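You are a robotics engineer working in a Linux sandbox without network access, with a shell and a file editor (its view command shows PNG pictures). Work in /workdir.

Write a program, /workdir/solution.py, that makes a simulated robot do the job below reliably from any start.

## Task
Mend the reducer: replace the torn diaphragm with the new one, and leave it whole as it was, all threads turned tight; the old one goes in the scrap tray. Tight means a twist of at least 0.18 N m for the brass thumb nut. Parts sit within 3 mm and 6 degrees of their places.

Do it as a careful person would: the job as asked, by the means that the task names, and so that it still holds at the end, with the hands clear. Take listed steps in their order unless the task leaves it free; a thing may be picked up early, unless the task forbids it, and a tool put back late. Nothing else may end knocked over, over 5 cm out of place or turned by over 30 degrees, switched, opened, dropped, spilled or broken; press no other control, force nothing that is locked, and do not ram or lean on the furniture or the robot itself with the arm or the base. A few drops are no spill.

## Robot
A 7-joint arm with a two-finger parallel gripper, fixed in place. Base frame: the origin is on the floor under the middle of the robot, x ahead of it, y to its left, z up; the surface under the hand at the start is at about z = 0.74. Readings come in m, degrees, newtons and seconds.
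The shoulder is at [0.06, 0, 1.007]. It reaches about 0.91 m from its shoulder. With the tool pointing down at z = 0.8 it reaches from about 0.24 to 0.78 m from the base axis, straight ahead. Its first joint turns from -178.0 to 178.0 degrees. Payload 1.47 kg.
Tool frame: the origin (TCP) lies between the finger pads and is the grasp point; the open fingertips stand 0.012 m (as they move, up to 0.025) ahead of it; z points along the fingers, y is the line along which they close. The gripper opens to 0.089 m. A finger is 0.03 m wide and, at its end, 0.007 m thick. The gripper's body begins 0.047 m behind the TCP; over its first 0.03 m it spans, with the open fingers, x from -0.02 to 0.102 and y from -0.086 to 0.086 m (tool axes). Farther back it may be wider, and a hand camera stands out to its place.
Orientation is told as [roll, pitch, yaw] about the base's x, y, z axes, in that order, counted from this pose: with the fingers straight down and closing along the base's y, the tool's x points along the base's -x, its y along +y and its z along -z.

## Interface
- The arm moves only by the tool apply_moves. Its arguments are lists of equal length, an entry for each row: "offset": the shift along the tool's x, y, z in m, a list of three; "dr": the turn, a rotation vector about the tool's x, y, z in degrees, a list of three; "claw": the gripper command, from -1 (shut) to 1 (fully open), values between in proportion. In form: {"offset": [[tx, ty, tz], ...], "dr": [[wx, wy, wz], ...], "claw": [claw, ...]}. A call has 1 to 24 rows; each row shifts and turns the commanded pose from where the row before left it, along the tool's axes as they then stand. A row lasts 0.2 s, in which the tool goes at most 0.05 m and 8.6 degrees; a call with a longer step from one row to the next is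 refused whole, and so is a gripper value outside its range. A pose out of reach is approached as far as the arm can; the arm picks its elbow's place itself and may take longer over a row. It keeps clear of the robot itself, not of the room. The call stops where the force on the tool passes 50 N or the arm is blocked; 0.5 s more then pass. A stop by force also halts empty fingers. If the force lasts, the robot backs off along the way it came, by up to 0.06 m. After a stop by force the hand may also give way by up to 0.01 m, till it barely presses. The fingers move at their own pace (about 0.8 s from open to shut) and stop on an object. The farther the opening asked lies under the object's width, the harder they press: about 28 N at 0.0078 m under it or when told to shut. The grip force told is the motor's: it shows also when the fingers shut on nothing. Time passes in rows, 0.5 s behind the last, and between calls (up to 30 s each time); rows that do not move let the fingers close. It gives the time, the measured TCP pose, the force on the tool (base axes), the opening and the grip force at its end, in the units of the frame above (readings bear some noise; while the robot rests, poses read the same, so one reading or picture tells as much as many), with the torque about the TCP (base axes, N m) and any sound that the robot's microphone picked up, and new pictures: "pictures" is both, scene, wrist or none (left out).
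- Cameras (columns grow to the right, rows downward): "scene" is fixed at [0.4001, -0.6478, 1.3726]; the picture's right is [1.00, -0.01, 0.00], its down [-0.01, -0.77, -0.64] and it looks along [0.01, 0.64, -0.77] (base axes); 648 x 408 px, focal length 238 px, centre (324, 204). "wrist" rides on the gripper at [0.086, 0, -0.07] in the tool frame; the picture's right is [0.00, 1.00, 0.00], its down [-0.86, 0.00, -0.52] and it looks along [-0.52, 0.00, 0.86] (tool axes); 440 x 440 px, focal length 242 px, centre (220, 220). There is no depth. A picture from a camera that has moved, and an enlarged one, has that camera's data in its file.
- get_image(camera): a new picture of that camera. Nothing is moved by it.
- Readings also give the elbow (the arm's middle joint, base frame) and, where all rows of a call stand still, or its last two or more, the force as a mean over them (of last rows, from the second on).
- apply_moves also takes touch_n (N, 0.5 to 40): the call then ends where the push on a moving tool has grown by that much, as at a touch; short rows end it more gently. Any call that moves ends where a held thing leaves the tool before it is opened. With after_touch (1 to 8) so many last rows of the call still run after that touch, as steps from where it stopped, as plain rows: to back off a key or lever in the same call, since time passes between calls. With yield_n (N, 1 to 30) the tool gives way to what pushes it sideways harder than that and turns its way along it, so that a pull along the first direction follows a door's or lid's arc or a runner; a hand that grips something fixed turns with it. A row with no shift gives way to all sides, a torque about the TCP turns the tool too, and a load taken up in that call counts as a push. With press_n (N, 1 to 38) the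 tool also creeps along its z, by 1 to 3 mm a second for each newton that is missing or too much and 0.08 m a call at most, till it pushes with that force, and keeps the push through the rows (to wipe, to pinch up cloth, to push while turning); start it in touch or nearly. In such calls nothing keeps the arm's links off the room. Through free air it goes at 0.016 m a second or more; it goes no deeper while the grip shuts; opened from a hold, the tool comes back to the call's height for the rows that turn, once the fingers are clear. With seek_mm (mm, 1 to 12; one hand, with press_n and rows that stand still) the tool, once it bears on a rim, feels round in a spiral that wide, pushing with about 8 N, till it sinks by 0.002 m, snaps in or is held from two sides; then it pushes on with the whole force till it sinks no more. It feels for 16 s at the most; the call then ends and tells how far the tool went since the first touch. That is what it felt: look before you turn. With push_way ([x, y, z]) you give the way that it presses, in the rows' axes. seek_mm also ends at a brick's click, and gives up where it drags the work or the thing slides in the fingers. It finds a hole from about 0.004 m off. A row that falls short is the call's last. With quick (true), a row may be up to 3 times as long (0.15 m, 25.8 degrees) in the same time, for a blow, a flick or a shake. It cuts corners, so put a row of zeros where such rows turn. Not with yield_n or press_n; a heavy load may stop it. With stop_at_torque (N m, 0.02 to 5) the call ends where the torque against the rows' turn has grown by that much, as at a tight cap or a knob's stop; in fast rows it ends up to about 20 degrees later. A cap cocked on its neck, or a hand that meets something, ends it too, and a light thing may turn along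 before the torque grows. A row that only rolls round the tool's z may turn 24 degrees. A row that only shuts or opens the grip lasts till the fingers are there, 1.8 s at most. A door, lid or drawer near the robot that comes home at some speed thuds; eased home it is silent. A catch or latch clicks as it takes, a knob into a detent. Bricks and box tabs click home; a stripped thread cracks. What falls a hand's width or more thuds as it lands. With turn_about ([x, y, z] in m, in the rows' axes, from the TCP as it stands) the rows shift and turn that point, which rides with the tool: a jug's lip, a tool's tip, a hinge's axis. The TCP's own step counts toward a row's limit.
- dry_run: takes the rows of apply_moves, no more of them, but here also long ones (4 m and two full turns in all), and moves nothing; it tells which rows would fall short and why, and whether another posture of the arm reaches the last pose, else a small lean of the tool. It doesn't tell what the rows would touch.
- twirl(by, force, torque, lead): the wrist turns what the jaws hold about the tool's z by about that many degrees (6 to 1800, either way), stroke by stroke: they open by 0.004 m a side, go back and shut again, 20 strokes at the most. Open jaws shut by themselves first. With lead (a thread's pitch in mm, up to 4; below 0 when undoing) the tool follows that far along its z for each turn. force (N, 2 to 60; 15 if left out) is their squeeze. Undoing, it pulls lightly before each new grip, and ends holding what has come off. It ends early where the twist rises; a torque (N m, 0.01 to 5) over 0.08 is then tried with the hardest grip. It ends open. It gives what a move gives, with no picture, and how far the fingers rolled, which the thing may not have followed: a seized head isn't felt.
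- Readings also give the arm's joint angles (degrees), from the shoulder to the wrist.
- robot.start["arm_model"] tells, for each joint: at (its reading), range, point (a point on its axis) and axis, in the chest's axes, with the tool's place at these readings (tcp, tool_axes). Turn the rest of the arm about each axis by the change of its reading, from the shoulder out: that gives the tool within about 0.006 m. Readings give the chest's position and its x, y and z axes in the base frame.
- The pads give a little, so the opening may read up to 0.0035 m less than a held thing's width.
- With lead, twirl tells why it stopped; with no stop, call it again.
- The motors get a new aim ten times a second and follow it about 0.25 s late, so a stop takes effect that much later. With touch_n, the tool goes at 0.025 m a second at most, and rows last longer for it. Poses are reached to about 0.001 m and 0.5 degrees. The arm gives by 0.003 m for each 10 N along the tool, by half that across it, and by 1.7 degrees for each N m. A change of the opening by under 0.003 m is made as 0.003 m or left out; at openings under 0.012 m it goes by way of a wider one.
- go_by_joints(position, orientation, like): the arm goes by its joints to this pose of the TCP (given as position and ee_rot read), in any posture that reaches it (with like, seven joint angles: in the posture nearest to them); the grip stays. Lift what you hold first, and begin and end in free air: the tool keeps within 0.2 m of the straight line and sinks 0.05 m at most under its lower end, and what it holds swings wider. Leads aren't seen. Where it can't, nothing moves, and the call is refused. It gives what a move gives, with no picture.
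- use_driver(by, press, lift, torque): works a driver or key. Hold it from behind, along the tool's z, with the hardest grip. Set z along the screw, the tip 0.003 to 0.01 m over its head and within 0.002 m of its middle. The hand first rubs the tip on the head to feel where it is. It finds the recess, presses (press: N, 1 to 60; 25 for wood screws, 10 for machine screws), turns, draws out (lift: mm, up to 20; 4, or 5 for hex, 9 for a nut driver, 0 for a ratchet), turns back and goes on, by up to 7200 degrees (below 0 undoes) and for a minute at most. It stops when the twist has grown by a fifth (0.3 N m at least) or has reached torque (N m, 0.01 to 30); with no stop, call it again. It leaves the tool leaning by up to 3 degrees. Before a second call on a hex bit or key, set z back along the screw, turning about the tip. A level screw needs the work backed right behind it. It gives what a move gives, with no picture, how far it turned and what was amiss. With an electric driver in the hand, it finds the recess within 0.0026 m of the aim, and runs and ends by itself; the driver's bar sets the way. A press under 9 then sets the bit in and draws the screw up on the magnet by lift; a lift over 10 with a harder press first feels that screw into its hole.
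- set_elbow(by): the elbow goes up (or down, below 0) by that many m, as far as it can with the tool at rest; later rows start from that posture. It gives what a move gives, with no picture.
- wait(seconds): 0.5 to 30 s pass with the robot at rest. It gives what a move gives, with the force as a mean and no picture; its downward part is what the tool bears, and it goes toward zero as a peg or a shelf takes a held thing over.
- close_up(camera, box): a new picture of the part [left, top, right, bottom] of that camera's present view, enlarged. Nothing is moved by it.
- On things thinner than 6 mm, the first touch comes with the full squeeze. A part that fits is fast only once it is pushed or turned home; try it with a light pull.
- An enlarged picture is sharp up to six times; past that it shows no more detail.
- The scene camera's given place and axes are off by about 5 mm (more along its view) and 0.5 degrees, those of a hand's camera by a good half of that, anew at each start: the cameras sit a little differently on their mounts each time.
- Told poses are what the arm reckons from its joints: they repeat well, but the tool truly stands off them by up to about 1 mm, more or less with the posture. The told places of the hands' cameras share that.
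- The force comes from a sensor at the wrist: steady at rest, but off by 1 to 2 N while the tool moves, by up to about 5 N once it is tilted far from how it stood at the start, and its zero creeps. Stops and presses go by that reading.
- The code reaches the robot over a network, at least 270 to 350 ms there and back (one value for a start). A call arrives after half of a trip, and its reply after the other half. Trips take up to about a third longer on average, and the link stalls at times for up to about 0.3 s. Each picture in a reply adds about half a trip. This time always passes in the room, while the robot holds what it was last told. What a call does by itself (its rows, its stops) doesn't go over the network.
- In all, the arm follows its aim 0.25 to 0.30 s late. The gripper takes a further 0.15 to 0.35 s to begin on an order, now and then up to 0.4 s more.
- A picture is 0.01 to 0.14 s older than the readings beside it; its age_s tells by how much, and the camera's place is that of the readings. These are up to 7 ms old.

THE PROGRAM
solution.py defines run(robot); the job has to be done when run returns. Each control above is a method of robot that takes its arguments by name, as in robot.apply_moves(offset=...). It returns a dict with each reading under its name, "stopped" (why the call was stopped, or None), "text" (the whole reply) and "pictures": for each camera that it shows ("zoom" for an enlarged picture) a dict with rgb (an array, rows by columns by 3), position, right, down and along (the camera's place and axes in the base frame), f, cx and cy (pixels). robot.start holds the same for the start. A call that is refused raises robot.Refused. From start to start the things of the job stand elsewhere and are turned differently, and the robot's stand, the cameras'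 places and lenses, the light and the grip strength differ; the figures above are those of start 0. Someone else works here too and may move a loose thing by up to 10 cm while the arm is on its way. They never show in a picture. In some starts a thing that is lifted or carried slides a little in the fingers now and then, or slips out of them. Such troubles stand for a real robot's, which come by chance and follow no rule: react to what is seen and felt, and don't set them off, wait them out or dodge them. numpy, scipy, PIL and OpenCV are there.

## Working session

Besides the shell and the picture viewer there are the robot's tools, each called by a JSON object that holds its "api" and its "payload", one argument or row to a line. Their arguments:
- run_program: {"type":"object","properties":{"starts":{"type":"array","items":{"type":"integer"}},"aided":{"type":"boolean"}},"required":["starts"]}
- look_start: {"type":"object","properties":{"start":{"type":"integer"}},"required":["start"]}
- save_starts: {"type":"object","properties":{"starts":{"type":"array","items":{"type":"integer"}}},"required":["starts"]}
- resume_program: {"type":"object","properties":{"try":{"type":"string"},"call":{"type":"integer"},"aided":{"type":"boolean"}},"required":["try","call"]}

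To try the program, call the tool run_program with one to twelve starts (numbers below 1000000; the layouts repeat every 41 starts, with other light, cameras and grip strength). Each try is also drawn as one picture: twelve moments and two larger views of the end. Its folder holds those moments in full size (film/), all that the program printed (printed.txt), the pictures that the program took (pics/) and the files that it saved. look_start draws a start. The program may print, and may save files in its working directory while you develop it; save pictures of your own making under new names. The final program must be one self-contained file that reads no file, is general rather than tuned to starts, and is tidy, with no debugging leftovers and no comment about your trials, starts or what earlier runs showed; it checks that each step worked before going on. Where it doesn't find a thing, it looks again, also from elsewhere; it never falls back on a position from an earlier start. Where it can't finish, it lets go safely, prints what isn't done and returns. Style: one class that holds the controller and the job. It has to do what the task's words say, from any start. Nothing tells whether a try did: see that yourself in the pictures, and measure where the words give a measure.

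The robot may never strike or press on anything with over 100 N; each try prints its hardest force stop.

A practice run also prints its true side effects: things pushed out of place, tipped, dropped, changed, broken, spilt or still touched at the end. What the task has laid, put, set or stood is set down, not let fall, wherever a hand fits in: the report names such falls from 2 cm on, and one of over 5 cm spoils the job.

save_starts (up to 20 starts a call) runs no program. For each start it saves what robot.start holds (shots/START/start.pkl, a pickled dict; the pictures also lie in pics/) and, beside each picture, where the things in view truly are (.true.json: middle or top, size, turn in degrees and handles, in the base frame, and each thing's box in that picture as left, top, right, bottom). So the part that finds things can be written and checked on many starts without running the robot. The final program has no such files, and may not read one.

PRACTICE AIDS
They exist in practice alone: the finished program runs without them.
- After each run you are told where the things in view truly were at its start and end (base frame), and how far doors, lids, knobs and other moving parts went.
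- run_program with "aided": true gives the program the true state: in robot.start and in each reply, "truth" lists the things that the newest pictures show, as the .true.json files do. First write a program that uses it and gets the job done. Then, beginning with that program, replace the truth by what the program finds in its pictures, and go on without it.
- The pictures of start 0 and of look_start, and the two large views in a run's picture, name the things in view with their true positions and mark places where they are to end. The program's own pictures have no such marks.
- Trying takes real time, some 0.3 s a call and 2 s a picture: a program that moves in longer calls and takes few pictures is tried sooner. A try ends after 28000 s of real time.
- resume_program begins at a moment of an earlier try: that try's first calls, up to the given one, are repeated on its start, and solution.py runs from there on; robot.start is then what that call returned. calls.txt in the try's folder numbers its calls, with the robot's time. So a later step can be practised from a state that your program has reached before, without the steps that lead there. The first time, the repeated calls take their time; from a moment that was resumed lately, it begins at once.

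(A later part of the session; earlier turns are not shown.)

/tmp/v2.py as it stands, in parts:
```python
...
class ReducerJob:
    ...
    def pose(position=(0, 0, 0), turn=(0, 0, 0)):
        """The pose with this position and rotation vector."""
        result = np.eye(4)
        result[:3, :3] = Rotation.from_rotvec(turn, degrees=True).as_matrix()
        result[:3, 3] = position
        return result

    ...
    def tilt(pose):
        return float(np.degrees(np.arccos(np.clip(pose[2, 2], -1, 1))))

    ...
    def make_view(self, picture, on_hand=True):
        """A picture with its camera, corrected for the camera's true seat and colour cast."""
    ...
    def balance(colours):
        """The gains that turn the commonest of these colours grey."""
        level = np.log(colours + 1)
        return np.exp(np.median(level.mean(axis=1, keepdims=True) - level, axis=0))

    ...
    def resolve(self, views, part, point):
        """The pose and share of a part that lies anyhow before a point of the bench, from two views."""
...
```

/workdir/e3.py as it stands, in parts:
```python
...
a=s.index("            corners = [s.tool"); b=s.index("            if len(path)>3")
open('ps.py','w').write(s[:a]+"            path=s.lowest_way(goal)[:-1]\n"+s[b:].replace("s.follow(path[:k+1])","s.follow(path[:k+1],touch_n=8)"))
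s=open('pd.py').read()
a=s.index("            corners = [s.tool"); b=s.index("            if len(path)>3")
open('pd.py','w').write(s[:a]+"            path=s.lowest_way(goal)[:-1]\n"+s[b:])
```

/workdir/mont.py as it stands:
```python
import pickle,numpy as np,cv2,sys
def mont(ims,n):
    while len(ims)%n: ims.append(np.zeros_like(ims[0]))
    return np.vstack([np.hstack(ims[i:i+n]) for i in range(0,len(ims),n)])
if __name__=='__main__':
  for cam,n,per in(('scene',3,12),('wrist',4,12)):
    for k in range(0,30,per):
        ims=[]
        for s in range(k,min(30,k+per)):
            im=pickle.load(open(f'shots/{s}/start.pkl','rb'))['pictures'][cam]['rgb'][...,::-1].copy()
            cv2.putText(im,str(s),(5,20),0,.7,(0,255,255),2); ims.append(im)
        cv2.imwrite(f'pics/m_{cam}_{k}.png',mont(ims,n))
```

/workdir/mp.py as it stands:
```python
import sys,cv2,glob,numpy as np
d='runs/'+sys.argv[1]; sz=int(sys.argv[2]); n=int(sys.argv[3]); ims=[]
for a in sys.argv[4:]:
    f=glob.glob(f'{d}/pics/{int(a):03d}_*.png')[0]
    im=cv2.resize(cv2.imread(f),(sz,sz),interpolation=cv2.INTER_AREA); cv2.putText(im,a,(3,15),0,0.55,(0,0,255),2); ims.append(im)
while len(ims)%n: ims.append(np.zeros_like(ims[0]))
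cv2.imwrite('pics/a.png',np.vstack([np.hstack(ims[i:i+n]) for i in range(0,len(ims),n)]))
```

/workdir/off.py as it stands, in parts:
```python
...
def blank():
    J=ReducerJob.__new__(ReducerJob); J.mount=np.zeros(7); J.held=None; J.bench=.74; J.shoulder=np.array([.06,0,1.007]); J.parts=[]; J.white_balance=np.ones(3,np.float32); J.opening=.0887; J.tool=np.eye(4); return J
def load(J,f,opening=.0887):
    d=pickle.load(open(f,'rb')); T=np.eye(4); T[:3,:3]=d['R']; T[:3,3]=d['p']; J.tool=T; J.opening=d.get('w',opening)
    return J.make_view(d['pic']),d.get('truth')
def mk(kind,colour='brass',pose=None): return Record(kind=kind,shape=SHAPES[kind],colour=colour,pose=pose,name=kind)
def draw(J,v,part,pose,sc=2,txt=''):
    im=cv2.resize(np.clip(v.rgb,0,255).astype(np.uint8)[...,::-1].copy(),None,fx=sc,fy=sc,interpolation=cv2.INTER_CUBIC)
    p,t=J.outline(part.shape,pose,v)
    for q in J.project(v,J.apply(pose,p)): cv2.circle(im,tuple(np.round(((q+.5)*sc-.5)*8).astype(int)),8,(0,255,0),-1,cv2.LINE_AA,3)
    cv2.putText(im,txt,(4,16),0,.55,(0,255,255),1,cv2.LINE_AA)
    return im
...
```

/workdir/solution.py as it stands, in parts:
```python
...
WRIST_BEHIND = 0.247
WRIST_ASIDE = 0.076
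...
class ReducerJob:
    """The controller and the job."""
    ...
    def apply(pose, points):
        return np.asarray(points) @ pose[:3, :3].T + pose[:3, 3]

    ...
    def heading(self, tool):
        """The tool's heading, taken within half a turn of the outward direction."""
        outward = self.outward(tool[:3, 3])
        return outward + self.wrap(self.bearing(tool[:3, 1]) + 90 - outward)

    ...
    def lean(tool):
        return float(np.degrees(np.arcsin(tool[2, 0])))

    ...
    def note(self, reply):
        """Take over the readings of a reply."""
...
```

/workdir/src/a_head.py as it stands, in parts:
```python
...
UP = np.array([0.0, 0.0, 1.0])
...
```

```bash
cd /workdir && cat > pq.py <<'EOF'


def run(robot):
    s=ReducerJob.__new__(ReducerJob); s.robot=robot; s.held=None; s.note(robot.start); s.claw=1.0
    s.shoulder=np.array([0.06,0,1.007]); s.bench=.74
    print(robot.start['text'][:900])
    def wr(tool):
        x, y, z = s.apply(np.linalg.inv(tool), s.shoulder)
        return np.hypot(np.hypot(x, y) - WRIST_ASIDE, z + WRIST_BEHIND)
    print(wr(s.tool), s.heading(s.tool), s.lean(s.tool))
    d=s.tool[:3,:3].T@np.array([0,0.03,0.005])
    r=robot.apply_moves(offset=[d.tolist()]*4,dr=[[0,0,0]]*4,claw=[1]*4)
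    print({k:v for k,v in r.items() if k not in('pictures','arm_model')})
EOF
cat src/[a-y]_*.py pq.py > solution.py; python3 - <<'EOF'
import pickle,glob
d=pickle.load(open(sorted(glob.glob('/workdir/shots/*/start.pkl'))[0],'rb'))
for k,v in d['arm_model'].items(): print(k,v)
EOF
```

```text
at [-102.56, -66.34, 39.85, 116.37, 41.06, 116.83, 117.4]
range [[-175.0, 175.0], [-116.0, 118.0], [-175.0, 175.0], [-3.0, 181.0], [-175.0, 175.0], [-95.0, 178.0], [-175.0, 175.0]]
point [[0.06, 0.0, 0.0], [0.06, 0.0, 0.0], [0.1184, 0.2619, 0.1176], [0.1477, 0.2388, 0.1545], [0.3218, 0.0147, 0.3613], [0.3218, 0.0147, 0.3613], [0.3568, -0.0528, 0.2643]]
axis [[0.0, 0.0, 1.0], [0.9761, -0.2175, 0.0], [0.1993, 0.894, 0.4013], [0.8052, 0.084, -0.587], [0.4119, -0.7914, 0.4518], [0.8873, 0.4611, -0.0013], [-0.0008, -0.0011, -1.0]]
slides [False, False, False, False, False, False, False]
tcp [0.3567, -0.053, 0.1145]
tool_axes [[-1.0, -0.0011, 0.0008], [-0.0011, 1.0, -0.0011], [-0.0008, -0.0011, -1.0]]
```

{"api": "resume_program", "payload": {
  "try": "043_start20501",
  "call": 371
}}

```text
start 20501: the program ran to its end; ended at 921 s after 1 calls; force stops 0; side effects: none; picture: runs/044_start20501/film.png
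truly, at the start (base frame, m): diaphragm middle [0.741, 0.273, 0.751], turned -88.0 degrees; reducer cover middle [0.723, 0.1, 0.827], turned -90.0 degrees; brass thumb nut middle [0.77, 0.1, 0.817], turned -90.0 degrees; brass thumb nut middle [0.68, 0.152, 0.817], turned -90.0 degrees; brass thumb nut middle [0.68, 0.048, 0.817], turned -90.0 degrees; torn diaphragm middle [0.723, 0.1, 0.809], turned -90.0 degrees
truly, at the end (base frame, m): diaphragm middle [0.741, 0.273, 0.751], turned -88.0 degrees; spring seat middle [0.451, 0.173, 0.747], turned -75.0 degrees; reducer spring middle [0.451, 0.174, 0.764], turned -75.0 degrees; reducer cover middle [0.527, 0.054, 0.767], turned -90.0 degrees; brass thumb nut middle [0.525, 0.18, 0.752], turned 99.0 degrees; brass thumb nut middle [0.581, -0.055, 0.752], turned 121.0 degrees; brass thumb nut middle [0.57, 0.245, 0.752], turned 160.0 degrees; torn diaphragm middle [0.772, -0.112, 0.755], turned -108.0 degrees; scrap top [0.754, -0.096, 0.744], turned -72.0 degrees; scrap tray middle [0.754, -0.096, 0.757], turned -72.0 degrees; reducer leaflet middle [1.045, 0.02, 0.873], turned -76.0 degrees; carton leaflet middle [0.845, -0.327, 0.873], turned 0.0 degrees
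t: 918.9
position: [0.7532, -0.1051, 0.916]
ee_rot: [-0.3, 2.9, 170.5]
ft_force: [0.3, -0.2, 0.4]
moment: [0.01, 0.02, -0.04]
width: 0.0235
grip_force: 0.0
joint angles: [-8.7, 80.5, 0.2, -4.0, 0.1, 100.5, 0.8]
elbow: [0.3542, -0.0452, 1.004]
out of reach, approached as far as the arm can: row 1 (row 1: joint 4 at its end (1 is at the shoulder); short by 0.005 m and 1.0 degrees)
joints allow a turn about the tool's z of: [170.0, -170.0]
chest position: [-0.0, 0.0, 1.0073]
chest axes: [[1.0, 0.0, 0.0], [0.0, 1.0, 0.0], [0.0, 0.0, 1.0]]
0.6312376318473952 -9.484821979627073 2.9
{'stopped': None, 'text': "t: 920.5\nposition: [0.7545, 0.0137, 0.9369]\nee_rot: [-0.5, 2.5, 170.3]\nft_force: [-0.1, -0.6, 0.4]\nmoment: [0.09, 0.0, -0.03]\nwidth: 0.0883\ngrip_force: 0.0\njoint angles: [1.1, 78.2, -0.3, -3.4, 0.3, 102.7, 10.8]\nelbow: [0.357, 0.0049, 1.0162]\njoints allow a turn about the tool's z of: [160.0, -180.0]\nchest position: [-0.0, 0.0, 1.0073]\nchest axes: [[1.0, 0.0, 0.0], [0.0, 1.0, 0.0], [0.0, 0.0, 1.0]]", 't': 920.5, 'position': [0.7545, 0.0137, 0.9369], 'ee_rot': [-0.5, 2.5, 170.3], 'ft_force': [-0.1, -0.6, 0.4], 'moment': [0.09, 0.0, -0.03], 'width': 0.0883, 'grip_force': 0.0, 'joint angles': [1.1, 78.2, -0.3, -3.4, 0.3, 102.7, 10.8], 'elbow': [0.357, 0.0049, 1.0162], "joints allow a turn about the tool's z of": [160.0, -180.0], 'chest position': [-0.0, 0.0, 1.0073], 'chest axes': [[1.0, 0.0, 0.0], [0.0, 1.0, 0.0], [0.0, 0.0, 1.0]]}
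```

```bash
cd /workdir; awk '$1>340 && $1<372' runs/043_start20501/calls.txt | sed 's/ s apply_moves/ m/; s/ s get_image/ IMG/; s/ s close_up/ Z/' | tr '\n' ';'; echo; grep -l "out of reach, app" runs/*/log.txt | wc -l; ls runs/*/log.txt | wc -l; grep -h "out of reach, app" runs/0[234]*/log.txt | sed 's/F\[.*j\[/j[/; s/EXTRA.*row \([0-9]*\): /r\1 /' | cut -c1-190 | head -40
```

```text
341 848.6 m;342 851.3 m;343 853.4 m;344 853.8 Z;345 856.1 m;346 859.7 m;347 860.0 Z;348 862.4 m;349 865.7 m;350 866.0 IMG;351 868.8 m;352 869.1 Z;353 873.0 m;354 875.2 m;355 875.6 Z;356 878.8 m;357 880.5 m;358 881.8 m;359 884.3 m;360 886.8 m;361 889.3 m;362 891.8 m;363 892.9 m;364 904.2 m;365 906.2 m;366 906.6 Z;367 910.0 m;368 913.3 m;369 914.8 m;370 917.6 m;371 918.9 m;
13
134
  M319 t695 travel<find_tray p[0.7286, -0.2067, 0.869] r[-0.4, -3.5, 163.5] j[-1, 2, -1]  r7 the arm is stretched; short by 0.008 m and 0.0 degrees)'}
  M1018 t2269 travel<examine p[0.2071, 0.1051, 0.9227] r[0.0, 20.2, -150.8] j[23, 29, -17]  r9 the arm would meet the robot's body; short by 0.029 m and 2.0 degrees)"}
  M1020 t2271 travel<examine p[0.207, 0.1052, 0.9232] r[0.0, 20.1, -150.8] j[23, 29, -17]  r1 the arm would meet the robot's body; short by 0.032 m and 1.0 degrees)"}
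  M1036 t2308 travel<examine p[0.2186, 0.0969, 0.9226] r[-0.1, 20.2, -159.0] j[24, 27, -9]  r9 the arm would meet the robot's body; short by 0.029 m and 2.0 degrees)"}
  M1038 t2309 travel<examine p[0.2185, 0.0969, 0.923] r[-0.1, 20.1, -159.0] j[24, 27, -9]  r1 the arm would meet the robot's body; short by 0.034 m and 1.0 degrees)"}
  M384 t892 travel<find_tray p[0.7599, -0.1071, 0.885] r[-0.3, -1.0, 170.3] j[-6, 6, 0]  r8 the arm is stretched; short by 0.008 m and 0.0 degrees)'}
  M318 t722 travel<find_tray p[0.3265, -0.636, 0.8862] r[0.8, -5.0, 113.5] j[-16, 14, -3]  r8 the arm is stretched; short by 0.008 m and 0.0 degrees)'}
  M370 t900 travel<find_tray p[0.7574, -0.1074, 0.8629] r[-0.6, -2.4, 170.2] j[0, 1, 0]  r7 the arm is stretched; short by 0.015 m and 0.0 degrees)'}
  M329 t765 travel<find_tray p[0.3543, -0.6713, 0.8486] r[0.4, 3.3, 114.4] j[-13, 13, -3]  r6 the arm is stretched; short by 0.015 m and 0.0 degrees)'}
  M320 t745 carry<set_down p[0.7529, -0.2792, 0.8164] r[-0.1, 5.7, 159.2] j[-5, 5, -2]  r3 the arm is stretched; short by 0.009 m and 0.0 degrees)'}
  M321 t746 carry<set_down p[0.7531, -0.2806, 0.8134] r[-0.2, 5.8, 159.2] j[-4, 5, -2]  r2 the arm is stretched; short by 0.006 m and 0.0 degrees)'}
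  M323 t750 set_down<park p[0.7534, -0.2807, 0.8123] r[-0.1, 5.8, 159.2] j[-4, 5, -2]  r1 the arm is stretched; short by 0.003 m and 0.0 degrees)'}
  M325 t753 travel<find_tray p[0.7506, -0.2796, 0.8428] r[-0.2, 5.8, 158.7] j[-2, 3, -1]  r3 the arm is stretched; short by 0.007 m and 0.0 degrees)'}
  M326 t740 travel<find_tray p[0.3698, -0.6735, 0.8328] r[0.7, 4.8, 115.5] j[-7, 6, -2]  r5 the arm is stretched; short by 0.015 m and 0.0 degrees)'}
  M336 t810 travel<find_tray p[0.7449, -0.1825, 0.8189] r[0.2, -2.9, 166.1] j[-1, 0, -1]  r4 the arm is stretched; short by 0.015 m and 0.0 degrees)'}
  M134 t316 travel<approach p[0.7387, 0.0863, 0.8947] r[0.0, -10.6, 129.3] j[0, 9, 54]  r10 the arm is stretched; short by 0.007 m and 6.0 degrees)'}
```

View /workdir/runs/043_start61516/film.png

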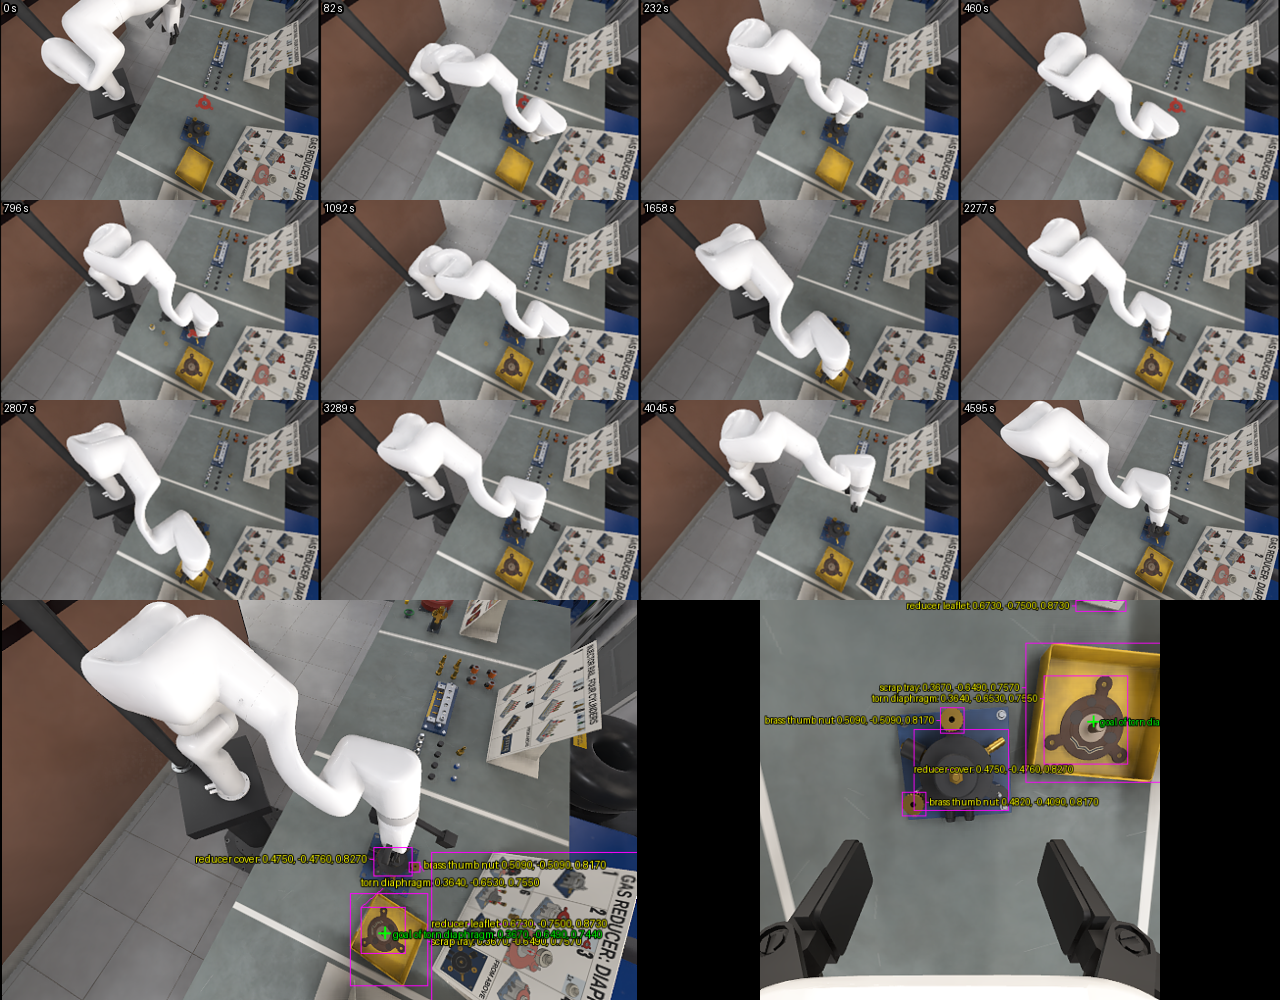

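```bash
cd /workdir && grep wait runs/043_start61516/calls.txt; cat > cams.py <<'EOF'
import json,glob,sys
fs=sorted(glob.glob('/workdir/runs/%s/pics/*.json'%sys.argv[1]),key=lambda f:int(f.split('/')[-1].split('_')[0]))
for f in fs:
    n=int(f.split('/')[-1].split('_')[0])
    if int(sys.argv[2])<=n<=int(sys.argv[3]):
        d=json.load(open(f)); print(n,f[-9:-8],*[round(x*1000) for x in d['position']],end='; ')
EOF
python3 cams.py 043_start61516 680 800
```

```text
260 571.8 s wait
262 581.0 s wait
463 1028.1 s wait
627 1431.7 s wait
680 z 459 -555 921; 684 r 262 -519 1039; 686 r 256 -449 1039; 692 r 237 -409 1070; 693 z 237 -409 1070; 695 z 333 -530 1080; 697 z 216 -589 1080; 699 z 238 -409 1069; 701 z 366 -541 1042; 703 z 463 -469 1043; 705 z 237 -409 1070; 706 z 237 -409 1070; 708 z 453 -527 1021; 710 z 348 -604 1023; 712 z 237 -409 1069; 714 r 188 -464 1070; 715 z 188 -464 1070; 718 z 270 -652 990; 720 z 200 -556 991; 722 z 190 -465 1070; 724 z 467 -541 1003; 726 z 362 -619 1001; 728 z 189 -465 1070; 729 z 189 -465 1070; 730 z 189 -465 1070; 731 z 189 -465 1070; 733 r 347 -330 1069; 734 z 347 -330 1069; 736 z 368 -504 1081; 738 z 258 -571 1081; 740 z 347 -331 1069; 742 z 380 -511 1061; 744 z 477 -442 1061; 747 z 346 -330 1070; 749 z 281 -628 998; 751 z 377 -557 998; 753 z 347 -330 1070; 754 z 347 -330 1070; 756 z 363 -509 1080; 758 z 252 -574 1080; 760 z 347 -330 1070; 762 r 356 -652 1068; 763 z 356 -652 1068; 765 z 494 -434 1040; 767 z 586 -338 1042; 769 z 355 -654 1070; 770 z 356 -654 1070; 772 z 538 -330 990; 774 z 465 -439 990; 776 z 356 -652 1070; 777 z 356 -652 1071; 778 z 356 -652 1071; 781 z 518 -516 1060; 783 z 615 -428 1059; 785 r 512 -518 1071; 786 z 512 -518 1071; 788 z 449 -458 991; 790 z 350 -543 991; 792 z 510 -520 1070; 793 z 510 -520 1070; 794 z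 510 -520 1070; 796 z 257 -657 1003; 798 z 186 -560 1002; 800 z 510 -520 1071; 
```

```bash
cd /workdir && python3 cams.py 043_start61516 660 692; echo; awk '$1>608 && $1<634' runs/043_start61516/calls.txt | sed 's/ s apply_moves/ m/; s/ s get_image/ IMG/; s/ s close_up/ Z/' | tr '\n' ';'; python3 mp.py 043_start61516 400 3 680 684 686 692 714 762
```

```text
661 z 271 -483 991; 664 z 292 -530 885; 669 z 458 -552 931; 680 z 459 -555 921; 684 r 262 -519 1039; 686 r 256 -449 1039; 692 r 237 -409 1070; 
609 1384.7 Z;610 1389.7 m;611 1391.8 m;612 1394.0 m;613 1396.0 m;614 1401.7 m;615 1404.6 m;616 1406.6 m;617 1408.6 m;618 1410.7 m;619 1414.9 m;620 1415.2 Z;621 1417.5 m;622 1420.1 m;623 1420.4 IMG;624 1422.0 m;625 1422.3 IMG;626 1428.9 m;627 1431.7 s wait;628 1433.5 m;629 1435.0 m;630 1437.0 m;631 1437.2 IMG;632 1438.2 Z;633 1443.7 m;
```

View /workdir/pics/a.png

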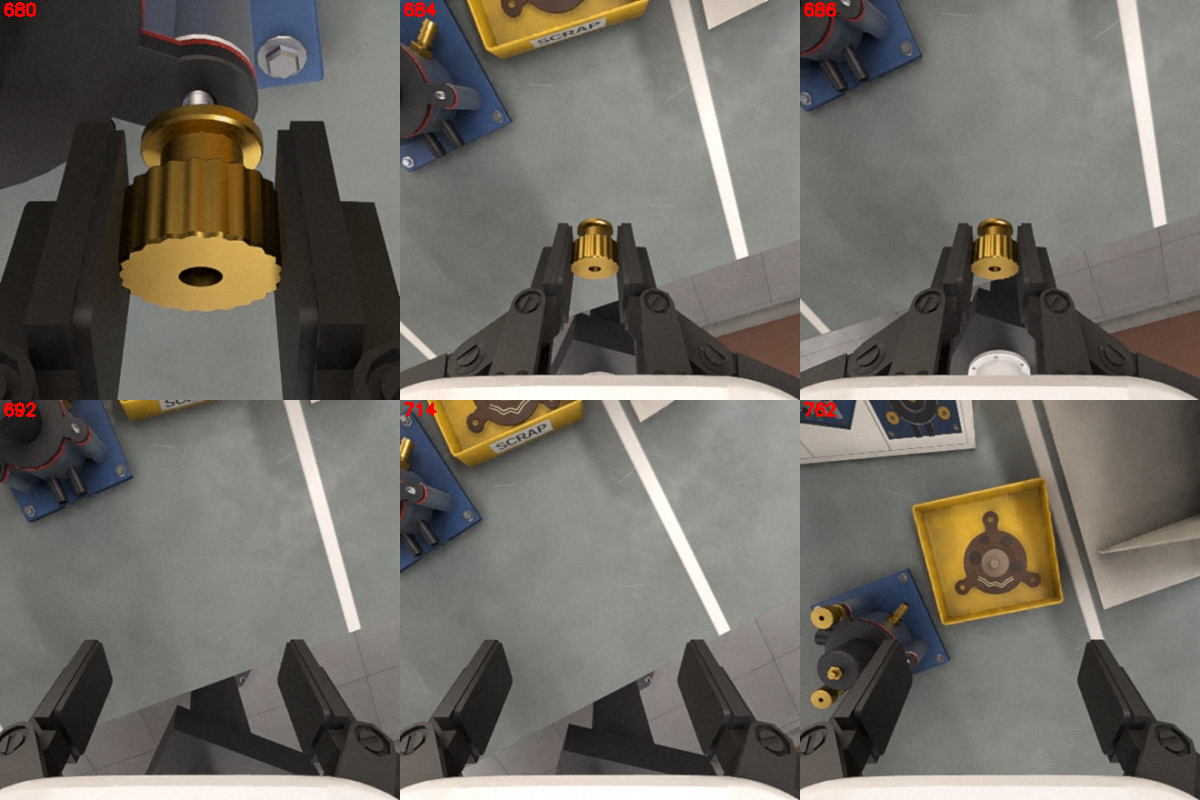

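```bash
cd /workdir && python3 cams.py 043_start65617 30 1000 | tr ';' '\n' | awk '$2=="r"{printf "%s(%s %s %s) ",$1,$3,$4,$5}'
```

```text
30(342 -639 1096) 33(666 -384 1069) 46(590 -311 1029) 134(650 -341 1030) 214(264 -571 1028) 287(303 -466 1030) 306(322 -460 865) 319(308 -321 1029) 354(340 -642 1096) 377(340 -642 1098) 467(506 -542 963) 470(506 -543 955) 633(242 -524 1066) 656(189 -463 1067) 679(354 -652 1068) 697(347 -328 1066) 725(511 -518 1066) 743(502 -191 1066) 757(666 -382 1066) 792(243 -523 1068) 816(189 -465 1066) 
```

```bash
cd /workdir && python3 cams.py 043_start65617 620 680; echo; python3 cams.py 043_start65617 790 835; python3 mp.py 043_start65617 300 4 $(python3 cams.py 043_start65617 625 660 | tr ';' '\n' | awk 'NF{print $1}' | head -12)
```

```text
621 z 490 -415 1014; 624 z 526 -480 938; 627 z 238 -517 988; 630 z 257 -567 882; 633 r 242 -524 1066; 634 z 242 -524 1066; 636 z 307 -489 989; 638 z 376 -391 988; 640 z 242 -524 1067; 641 z 242 -524 1067; 643 z 318 -537 1020; 646 z 388 -439 1021; 648 z 242 -524 1066; 649 z 242 -524 1066; 650 z 242 -524 1066; 652 z 284 -703 1001; 654 z 187 -632 998; 656 r 189 -463 1067; 657 z 189 -464 1067; 659 z 309 -493 990; 661 z 381 -394 987; 663 z 189 -464 1068; 664 z 189 -464 1068; 665 z 189 -464 1068; 667 z 451 -531 1018; 669 z 346 -606 1020; 671 z 190 -465 1068; 672 z 190 -465 1068; 674 z 393 -521 1079; 677 z 283 -589 1079; 679 r 354 -652 1068; 680 z 354 -652 1068; 
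790 z 240 -516 988; 792 r 243 -523 1068; 793 z 243 -523 1068; 795 z 307 -489 990; 797 z 376 -390 989; 799 z 242 -525 1067; 800 z 242 -525 1067; 802 z 317 -537 1020; 804 z 386 -439 1020; 806 z 243 -524 1067; 807 z 243 -524 1067; 808 z 243 -524 1067; 812 z 284 -702 1001; 814 z 187 -631 1000; 816 r 189 -465 1066; 817 z 189 -465 1067; 819 z 310 -494 988; 822 z 379 -395 989; 829 z 458 -548 928; 
```

View /workdir/pics/a.png

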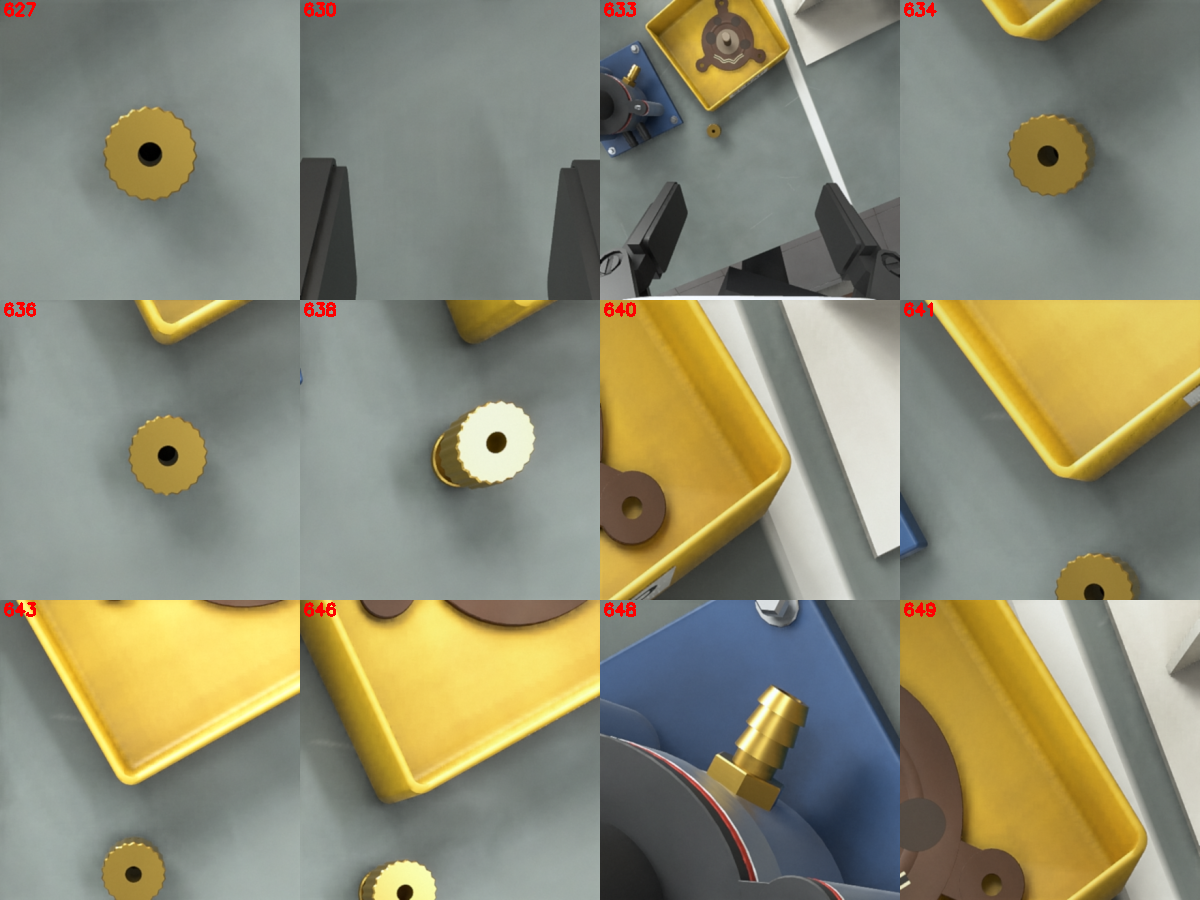

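```bash
cd /workdir && cat src/e_vision.py; cat off.py | head -40; cat tr.py | head -40
```

```text
    # ---------------------------------------------------------------- pictures

    def make_view(self, picture, on_hand=True):
        """A picture with its camera, corrected for the camera's true seat and colour cast."""
        axes = np.array([picture["right"], picture["down"], picture["along"]], float)
        view = Record(
            rgb=cv2.GaussianBlur(np.asarray(picture["rgb"], np.float32), (0, 0), 0.9),
            told=(np.array(picture["position"], float), axes, picture["f"]),
            centre=np.array([picture["cx"], picture["cy"]]) - 0.5,
            tool=self.tool if on_hand else None, opening=self.opening,
            load=self.held and (self.held.shape, self.tool @ self.in_hand))
        self.seat_camera(view, self.mount if on_hand else np.zeros(7))
        if on_hand:
            view.rgb *= self.white_balance
        return view

    @staticmethod
    def seat_camera(view, mount):
        """Apply the camera's errors to a view: a shift, a turn and a change of focal length."""
        eye, axes, f = view.told
        view.eye = eye + axes.T @ mount[:3]
        view.axes = Rotation.from_rotvec(mount[3:6]).as_matrix() @ axes
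        view.f = f * (1 + mount[6])

    def look(self, point=None, radius=0.0):
        """A wrist picture: the whole view, or enlarged to this radius round a point."""
        if point is not None:
            whole, camera = self.robot.start["pictures"]["wrist"], self.tool @ self.camera_in_tool
            lens = Record(told=(camera[:3, 3], camera[:3, :3].T, whole["f"]), centre=(whole["cx"], whole["cy"]))
            self.seat_camera(lens, self.mount)
            size = len(whole["rgb"])
            half = int(max(size / 12 + 1, radius * lens.f / max(0.03, (point - lens.eye) @ lens.axes[2])))
            if half < 0.45 * size:
                x, y = (int(c) for c in np.clip(self.project(lens, point), half, size - half))
                reply = self.robot.close_up(camera="wrist", box=[x - half, y - half, x + half, y + half])
                return self.make_view(reply["pictures"]["zoom"])
        return self.make_view(self.robot.get_image(camera="wrist")["pictures"]["wrist"])

    @staticmethod
    def project(view, points):
        seen = (np.asarray(points) - view.eye) @ view.axes.T
        return view.centre + view.f * seen[..., :2] / np.maximum(seen[..., 2:], 1e-3)

    @staticmethod
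    def sample(image, pixels):
        """Image values at a two-dimensional array of pixel positions."""
        pixels = np.asarray(pixels, np.float32)
        return cv2.remap(image, pixels[..., 0], pixels[..., 1], cv2.INTER_LINEAR,
                         borderMode=cv2.BORDER_REPLICATE)

    def in_sight(self, view, points, shape=None):
        """Which points (of this shape) are in the picture and not hidden by the gripper or its load."""
        pixels = self.project(view, points)
        seen = np.all((pixels > 2) & (pixels < np.array(view.rgb.shape[1::-1]) - 3), axis=-1)
        if view.tool is None:
            return seen
        if view.load and view.load[0] is not shape:
            to_load = np.linalg.inv(view.load[1])
            seen &= ~self.hidden(view.load[0], self.apply(to_load, points), self.apply(to_load, view.eye), 0.0015)
        to_tool = np.linalg.inv(view.tool)
        eye = self.apply(to_tool, view.eye)
        rays = self.apply(to_tool, points) - eye + 1e-9
        for corner, opposite in self.finger_boxes(view.opening) + [((-0.05, -0.2, -0.2), (0.042, 0.2, -0.058))]:
            a, b = (np.array(corner) - eye) / rays, (np.array(opposite) - eye) / rays
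            enter, leave = np.minimum(a, b).max(axis=-1), np.maximum(a, b).min(axis=-1)
            seen &= ~((enter < leave) & (enter < 1) & (leave > 0))
        return seen

    @staticmethod
    def tint(rgb, colour, bench=USUAL_BRIGHTNESS):
        """How well each pixel has this colour, from 0 to 1; bench is the bench's brightness."""
        r, g, b = np.moveaxis(rgb + 6, -1, 0)
        warm, yellow = (r - g) / (r + g), (g - b) / (g + b)
        light = rgb.mean(axis=-1) / bench

        def ramp(value, low, high):
            return np.clip((value - low) / (high - low), 0, 1)

        grey = ramp(np.hypot(warm, yellow), 0.2, 0.12)
        return {
            "brass": lambda: ramp(yellow, 0.1, 0.24) * ramp(warm, -0.02, 0.02) * ramp(warm - yellow, 0.05, -0.05),
            "red": lambda: ramp(warm, 0.2, 0.36) * ramp(yellow, 0.3, 0.2),
            "brown": lambda: ramp(warm, 0.06, 0.12) * ramp(warm, 0.36, 0.3) * ramp(yellow, 0.2, 0.12),
            "blue": lambda: ramp((b - r) / (b + r), 0.12, 0.24),
            "white": lambda: grey * ramp(light, 1.1, 1.3),
            "black": lambda: grey * ramp(light, 0.9, 0.72),
        }[colour]().astype(np.float32)

    @staticmethod
    def balance(colours):
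        """The gains that turn the commonest of these colours grey."""
        level = np.log(colours + 1)
        return np.exp(np.median(level.mean(axis=1, keepdims=True) - level, axis=0))

    def plan_view(self, view, centre, half, cell):
        """The picture laid out on the level plane through centre: points, colours, what is seen."""
        steps = np.arange(-round(half / cell), round(half / cell) + 1) * cell
        x, y = np.meshgrid(steps, steps)
        points = np.stack([x, y, np.zeros_like(x)], axis=-1) + centre
        return points, self.sample(view.rgb, self.project(view, points)), self.in_sight(view, points)

    @staticmethod
    def disc(size):
        return cv2.getStructuringElement(cv2.MORPH_ELLIPSE, (size, size))

    @staticmethod
    def ring_mean(values, seen, inner, outer):
        """The mean of the seen values in a ring (radii in cells) round each cell."""
        steps = np.arange(-int(outer), int(outer) + 1)
        distance = np.hypot(*np.meshgrid(steps, steps))
        ring = ((distance >= inner) & (distance <= outer)).astype(np.float32)
        total, count = (cv2.filter2D(np.float32(layer), -1, ring, borderType=cv2.BORDER_CONSTANT)
                        for layer in (values * seen, seen))
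        return total / np.maximum(count, 0.6 * ring.sum())

    def spot_score(self, plan, seen, colours, radius):
        """How much each cell looks like the middle of a lone patch of these colours and this radius (in cells)."""
        bench = np.median(plan[seen]) if seen.any() else USUAL_BRIGHTNESS
        patch = np.max([self.tint(plan, colour, bench) for colour in colours], axis=0)
        return self.ring_mean(patch, seen, 0.4 * radius, radius) - self.ring_mean(patch, seen, 1.6 * radius, 2 * radius)

    @staticmethod
    def peaks(score, points, least, spacing, count):
        """The best places of a score map, kept apart by spacing, as (score, point)."""
        score, found = score.copy(), []
        while len(found) < count and score.max() > least:
            best = np.unravel_index(score.argmax(), score.shape)
            found.append((float(score[best]), points[best]))
            score[np.linalg.norm(points - points[best], axis=-1) < spacing] = -np.inf
        return found

    # ---------------------------------------------------------------- outline fitting

    def outline(self, shape, pose, view):
        """The visible edge points of a shape and their tangents, in the shape's own frame."""
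        eye = self.apply(np.linalg.inv(pose), view.eye)
        points, tangents = [], []

        def add_rim(x, y, radius, height, facing):
            outward = self.circle(int(np.clip(radius * 5000, 32, 110)))
            rim = (x, y, height) + radius * outward
            keep = facing * np.sum((eye - rim) * outward, axis=1) >= 0
            if radius > 0.03 or x or y:
                for stud in np.array(STUDS) / STUD_CIRCLE:
                    along, across = rim[:, :2] @ stud, rim[:, :2] @ (-stud[1], stud[0])
                    keep &= ~((along > 0.04) & (along < 0.055) & (abs(across) < 0.0105))
            points.append(rim[keep])
            tangents.append(np.cross(UP, outward[keep]))

        for x, y, radius, bottom, top in shape.solids:
            for height, end_seen in ((top, eye[2] > top), (bottom, eye[2] < bottom)):
                only_outer = shape.blot or top - bottom < 0.0025
                add_rim(x, y, radius, height, (-1 if only_outer else 0) if end_seen else 1)
            distance = np.hypot(eye[0] - x, eye[1] - y)
            if top - bottom > 0.008 and distance > 1.2 * radius:
                heights = np.arange(bottom + 0.001, top, 0.0015)
                for side in (-1, 1):
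                    angle = np.arctan2(eye[1] - y, eye[0] - x) + side * np.arccos(radius / distance)
                    foot = (x + radius * np.cos(angle), y + radius * np.sin(angle), 0)
                    points.append(foot + np.outer(heights, UP))
                    tangents.append(np.tile(UP, (len(heights), 1)))
        for x, y, radius, height in shape.bores:
            add_rim(x, y, radius, height if eye[2] > height else 0.0, 0)
        points, tangents = np.concatenate(points), np.concatenate(tangents)
        keep = self.in_sight(view, self.apply(pose, points), shape) & ~self.hidden(shape, points, eye)
        return points[keep], tangents[keep]

    @staticmethod
    def hidden(shape, points, eye, margin=-0.0003):
        """Which points the shape's solids, grown by margin, hide from the eye (shape's frame)."""
        rays = eye - points + 1e-9
        covered = np.zeros(points.shape[:-1], bool)
        for x, y, radius, bottom, top in shape.solids + shape.bulk:
            a = (bottom - margin - points[..., 2]) / rays[..., 2]
            b = (top + margin - points[..., 2]) / rays[..., 2]
            enter, leave = np.maximum(np.minimum(a, b), 0), np.maximum(a, b)
            offset, level = points[..., :2] - (x, y), rays[..., :2]
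            nearest = np.clip(-np.sum(offset * level, axis=-1) / np.sum(level ** 2, axis=-1), enter, leave)
            miss = np.linalg.norm(offset + nearest[..., None] * level, axis=-1)
            covered |= (leave > enter) & (miss < radius + margin)
        return covered

    def edge_image(self, view, part, pose):
        """The image in which a part's edges are sought."""
        image = np.sqrt(view.rgb + 4) * 22
        if not part.shape.blot:
            return image
        if part.colour == "brass":
            image[:] = 80
        size = 2 * int(0.003 * view.f / np.linalg.norm(pose[:3, 3] - view.eye)) + 1
        patch = cv2.morphologyEx(self.tint(view.rgb, "brass"), cv2.MORPH_CLOSE, self.disc(size))
        return image * (1 - cv2.GaussianBlur(patch, (0, 0), 1.2)[..., None])

    def edge_pixels(self, view, pose, points, tangents):
        """Where edge points fall in the picture, and the edges' normals there."""
        pixels = self.project(view, self.apply(pose, points))
        along = self.project(view, self.apply(pose, points + 1e-4 * tangents)) - pixels
        along /= np.linalg.norm(along, axis=1, keepdims=True) + 1e-12
        return pixels, along[:, ::-1] * (1, -1)

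    def match(self, view, image, part, guesses, reach, level):
        """Slide each guessed outline over the picture; the best matches as (score, pose).

        A match keeps its height if level is set, and otherwise its distance from the camera.
        """
        scale = view.f / ((guesses[0][:3, 3] - view.eye) @ view.axes[2])
        stride = max(1.0, 0.0005 * scale, reach * scale / 30)
        smooth = cv2.GaussianBlur(image, (0, 0), 0.7 * stride)
        dx, dy = (cv2.Sobel(smooth, cv2.CV_32F, *order) / 8 for order in ((1, 0), (0, 1)))
        xx, yy, xy = (dx * dx).sum(axis=2), (dy * dy).sum(axis=2), (dx * dy).sum(axis=2)
        field = np.dstack([xx - yy, 2 * xy]) / (xx + yy + np.float32(30 / stride))[..., None]
        steps = np.arange(-round(reach * scale / stride), round(reach * scale / stride) + 1) * stride
        shifts = np.stack(np.meshgrid(steps, steps), axis=-1).reshape(-1, 2)
        found = []
        for guess in guesses:
            points, tangents = self.outline(part.shape, guess, view)
            if len(points) < 25:
                continue
            pixels, normals = self.edge_pixels(view, guess, points[::2], tangents[::2])
            doubled = np.column_stack([normals[:, 0] ** 2 - normals[:, 1] ** 2, 2 * normals.prod(axis=1)])
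            values = self.sample(field, np.float32(shifts)[:, None] + np.float32(pixels))
            scores = values.reshape(len(shifts), -1) @ np.float32(doubled).ravel() / len(pixels)
            middle = self.apply(guess, points.mean(axis=0))
            pixel = self.project(view, middle) + shifts[scores.argmax()]
            ray = view.axes.T @ np.append((pixel - view.centre) / view.f, 1)
            kept = UP if level else view.axes[2]
            moved = view.eye + ray * ((middle - view.eye) @ kept) / (ray @ kept)
            found.append((float(scores.max()), self.pose(moved - middle) @ guess))
        return sorted(found, key=lambda entry: -entry[0])

    def nearest_edges(self, image, pixels, normals, span):
        """For each point, the distance along its normal to the best edge, and that edge's weight."""
        steps = np.arange(-np.ceil(span) - 1, np.ceil(span) + 1.1, 0.5)
        across = normals[:, ::-1] * (1, -1)
        profile = sum(self.sample(image, (pixels + side * across)[:, None] + steps[:, None] * normals[:, None])
                      for side in (-1.5, 0, 1.5)) / 3
        slope = np.linalg.norm(profile[:, 2:] - profile[:, :-2], axis=2)
        left, middle, right = slope[:, :-2], slope[:, 1:-1], slope[:, 2:]
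        merit = np.sqrt(middle) * (middle >= left) * (middle > right) * np.exp(-(steps[2:-2] / span) ** 2)
        best = (np.arange(len(pixels)), merit.argmax(axis=1))
        bend = np.minimum(left[best] - 2 * middle[best] + right[best], -1e-6)
        distance = steps[2:-2][best[1]] + np.clip(0.25 * (left[best] - right[best]) / bend, -0.5, 0.5)
        return distance, np.clip((middle[best] - 1.5) / 4, 0, 1) * (merit[best] > 0)

    def refine(self, views, images, part, start, frame, slack):
        """Fit a part's pose to the edges near start; returns it with the least share of edges found.

        slack tells how far the pose may shift along and turn about the axes of frame. The part's
        apparent size may give a little too, since blur and glare shift its edges, and so may the
        place of an earlier view, since the arm's errors change with its posture.
        """
        pivot = self.apply(start, UP * part.shape.band)
        units, change = np.append(slack, 0.0002 / part.shape.radius), np.zeros(9)

        def moved(by, sized=True):
            by = by * units
            size = np.diag([1 + sized * by[6]] * 3 + [1])
            return self.pose(pivot + frame @ by[:3], frame @ by[3:6]) @ size @ self.pose(-pivot) @ start

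        for span in (0.003, 0.0022) * (slack is TUMBLED) + (0.0016, 0.0012, 0.0009, 0.0007, 0.0006, 0.0006):
            pose, nudged, terms = moved(change[:7]), [moved(change[:7] + 0.01 * unit) for unit in np.eye(7)], []
            for view, image in zip(views, images):
                scale, drift = view.f / ((pivot - view.eye) @ view.axes[2]), 0.0003 * (view is not views[-1])
                points, tangents = self.outline(part.shape, pose, view)
                if len(points) < 25:
                    return start, 0.0
                pixels, normals = self.edge_pixels(view, pose, points, tangents)
                distance, weight = self.nearest_edges(image, pixels + drift * scale * change[7:], normals,
                                                      max(1.5, span * scale))
                shifts = [self.project(view, self.apply(other, points)) - pixels for other in nudged]
                slopes = np.column_stack([np.sum(shifts * normals, axis=2).T / 0.01 / scale, drift * normals])
                terms.append((distance / scale, weight, slopes))
            distance, weight, slopes = (np.concatenate(column) for column in zip(*terms))
            step = np.zeros(9)
            for _ in range(4):
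                trust = slopes.T * weight / (1 + ((distance - slopes @ step) / (0.4 * span)) ** 2) / 0.0008 ** 2
                step = np.linalg.solve(trust @ slopes + np.eye(9), trust @ distance - change)
            change += step
        shares = [np.mean(weight * (abs(distance - slopes @ step) < 0.0004)) for distance, weight, slopes in terms]
        return moved(change[:7], sized=False), float(min(shares))

    def fit(self, views, part, guesses, reach, slack, frame=None):
        """The pose near one of the guesses that suits the views best, and its share of edges."""
        if not guesses:
            return None, 0.0
        images = [self.edge_image(view, part, guesses[0]) for view in views]
        starts = self.match(views[-1], images[-1], part, guesses, reach, level=frame is None)
        fits = [self.refine(views, images, part, start, np.eye(3) if frame is None else frame, slack)
                for _, start in starts[:10 if slack is TUMBLED else 4]]
        return max(fits, key=lambda entry: entry[1], default=(guesses[0], 0.0))
import numpy as np,cv2,pickle,json,glob
src=''.join(open(f).read() for f in sorted(glob.glob('/workdir/src/[a-y]_*.py')))
exec(src)
def blank():
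    J=ReducerJob.__new__(ReducerJob); J.mount=np.zeros(7); J.held=None; J.bench=.74; J.shoulder=np.array([.06,0,1.007]); J.parts=[]; J.white_balance=np.ones(3,np.float32); J.opening=.0887; J.tool=np.eye(4); return J
def load(J,f,opening=.0887):
    d=pickle.load(open(f,'rb')); T=np.eye(4); T[:3,:3]=d['R']; T[:3,3]=d['p']; J.tool=T; J.opening=d.get('w',opening)
    return J.make_view(d['pic']),d.get('truth')
def mk(kind,colour='brass',pose=None): return Record(kind=kind,shape=SHAPES[kind],colour=colour,pose=pose,name=kind)
def draw(J,v,part,pose,sc=2,txt=''):
    im=cv2.resize(np.clip(v.rgb,0,255).astype(np.uint8)[...,::-1].copy(),None,fx=sc,fy=sc,interpolation=cv2.INTER_CUBIC)
    p,t=J.outline(part.shape,pose,v)
    for q in J.project(v,J.apply(pose,p)): cv2.circle(im,tuple(np.round(((q+.5)*sc-.5)*8).astype(int)),8,(0,255,0),-1,cv2.LINE_AA,3)
    cv2.putText(im,txt,(4,16),0,.55,(0,255,255),1,cv2.LINE_AA)
    return im
from mont import mont
np.set_printoptions(precision=4,suppress=True,linewidth=150)
def loadF(run,k):
    d=pickle.load(open(f'/workdir/runs/{run}/F{k:03d}.pkl','rb')); vs=[]
    for v in d['views']:
        v=Record(**v); v.rgb=cv2.imdecode(v.rgb,1).astype(np.float32)/.8
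        if v.load: v.load=(SHAPES[d['kind']] if abs(v.load[0]['height']-SHAPES[d['kind']].height)<1e-4 else Record(**v.load[0]),v.load[1])
        vs.append(v)
    d['views']=vs; d['part']=mk(d['kind'],d['colour'],d['pose']); return Record(**d)
import sys,glob,pickle,numpy as np
run,name=sys.argv[1],sys.argv[2]; seen=set()
for f in sorted(glob.glob(f'runs/{run}/F*.pkl')):
    d=pickle.load(open(f,'rb'))
    for t in d['truth'] or []:
        if name in t['name']:
            k=(tuple(np.round(t['centre'],2)),t['tilt'])
            if k not in seen: seen.add(k); print(f[-8:-4],t['name'],t['centre'],t['tilt'])
```

```bash
cd /workdir && cat > g1.py <<'EOF'
from off import *
import time
J=blank(); J.base=J.pose((.467,-.467,.74),UP*-45)
def view(run,n):
    f=glob.glob(f'runs/{run}/pics/{n:03d}_*.png')[0]; d=json.load(open(f[:-3]+'json')); d['rgb']=cv2.imread(f)[...,::-1].copy()
    v=J.make_view(d,False); v.rgb*=J.balance(v.rgb.reshape(-1,3)).astype(np.float32); return v
if __name__=='__main__':
  ims=[]
  for a,b in((636,638),(659,661),(795,797),(819,822)):
    vs=[view('043_start65617',n) for n in(a,b)]; part=mk('nut'); v=vs[0]
    ray=v.axes.T@np.append((np.array(v.rgb.shape[:2])/2-v.centre)/v.f,1); pt=v.eye+ray*(.74-v.eye[2])/ray[2]
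    t=time.time(); pose,sh=J.resolve(vs,part,pt); print(a,sh,pose[:3,3],J.tilt(pose),time.time()-t,vs[1].rgb[190,280])
    ims+=[draw(J,v,part,pose,.7) for v in vs]
  cv2.imwrite('pics/a.png',np.vstack([np.hstack(ims[:4]),np.hstack(ims[4:])]))
EOF
python3 g1.py; nproc; uptime
```

```text
636 0.3729783296585083 [ 0.2955 -0.476   0.7713] 169.08044406230172 1.4830708503723145 [248.493  237.3656 219.8042]
659 0.3313290774822235 [ 0.2956 -0.4758  0.7722] 167.92115052178755 1.6039292812347412 [255.086  243.7624 226.2865]
795 0.37669336795806885 [ 0.2968 -0.4768  0.7731] 167.14401620812694 1.422302484512329 [238.7464 227.3    211.2034]
819 0.83152174949646 [ 0.2953 -0.4787  0.743 ] 5.4434347333943326e-05 1.5267128944396973 [232.229  221.0747 205.2804]
2
 13:50:48 up 17:30,  0 users,  load average: 0.15, 0.03, 0.06
```

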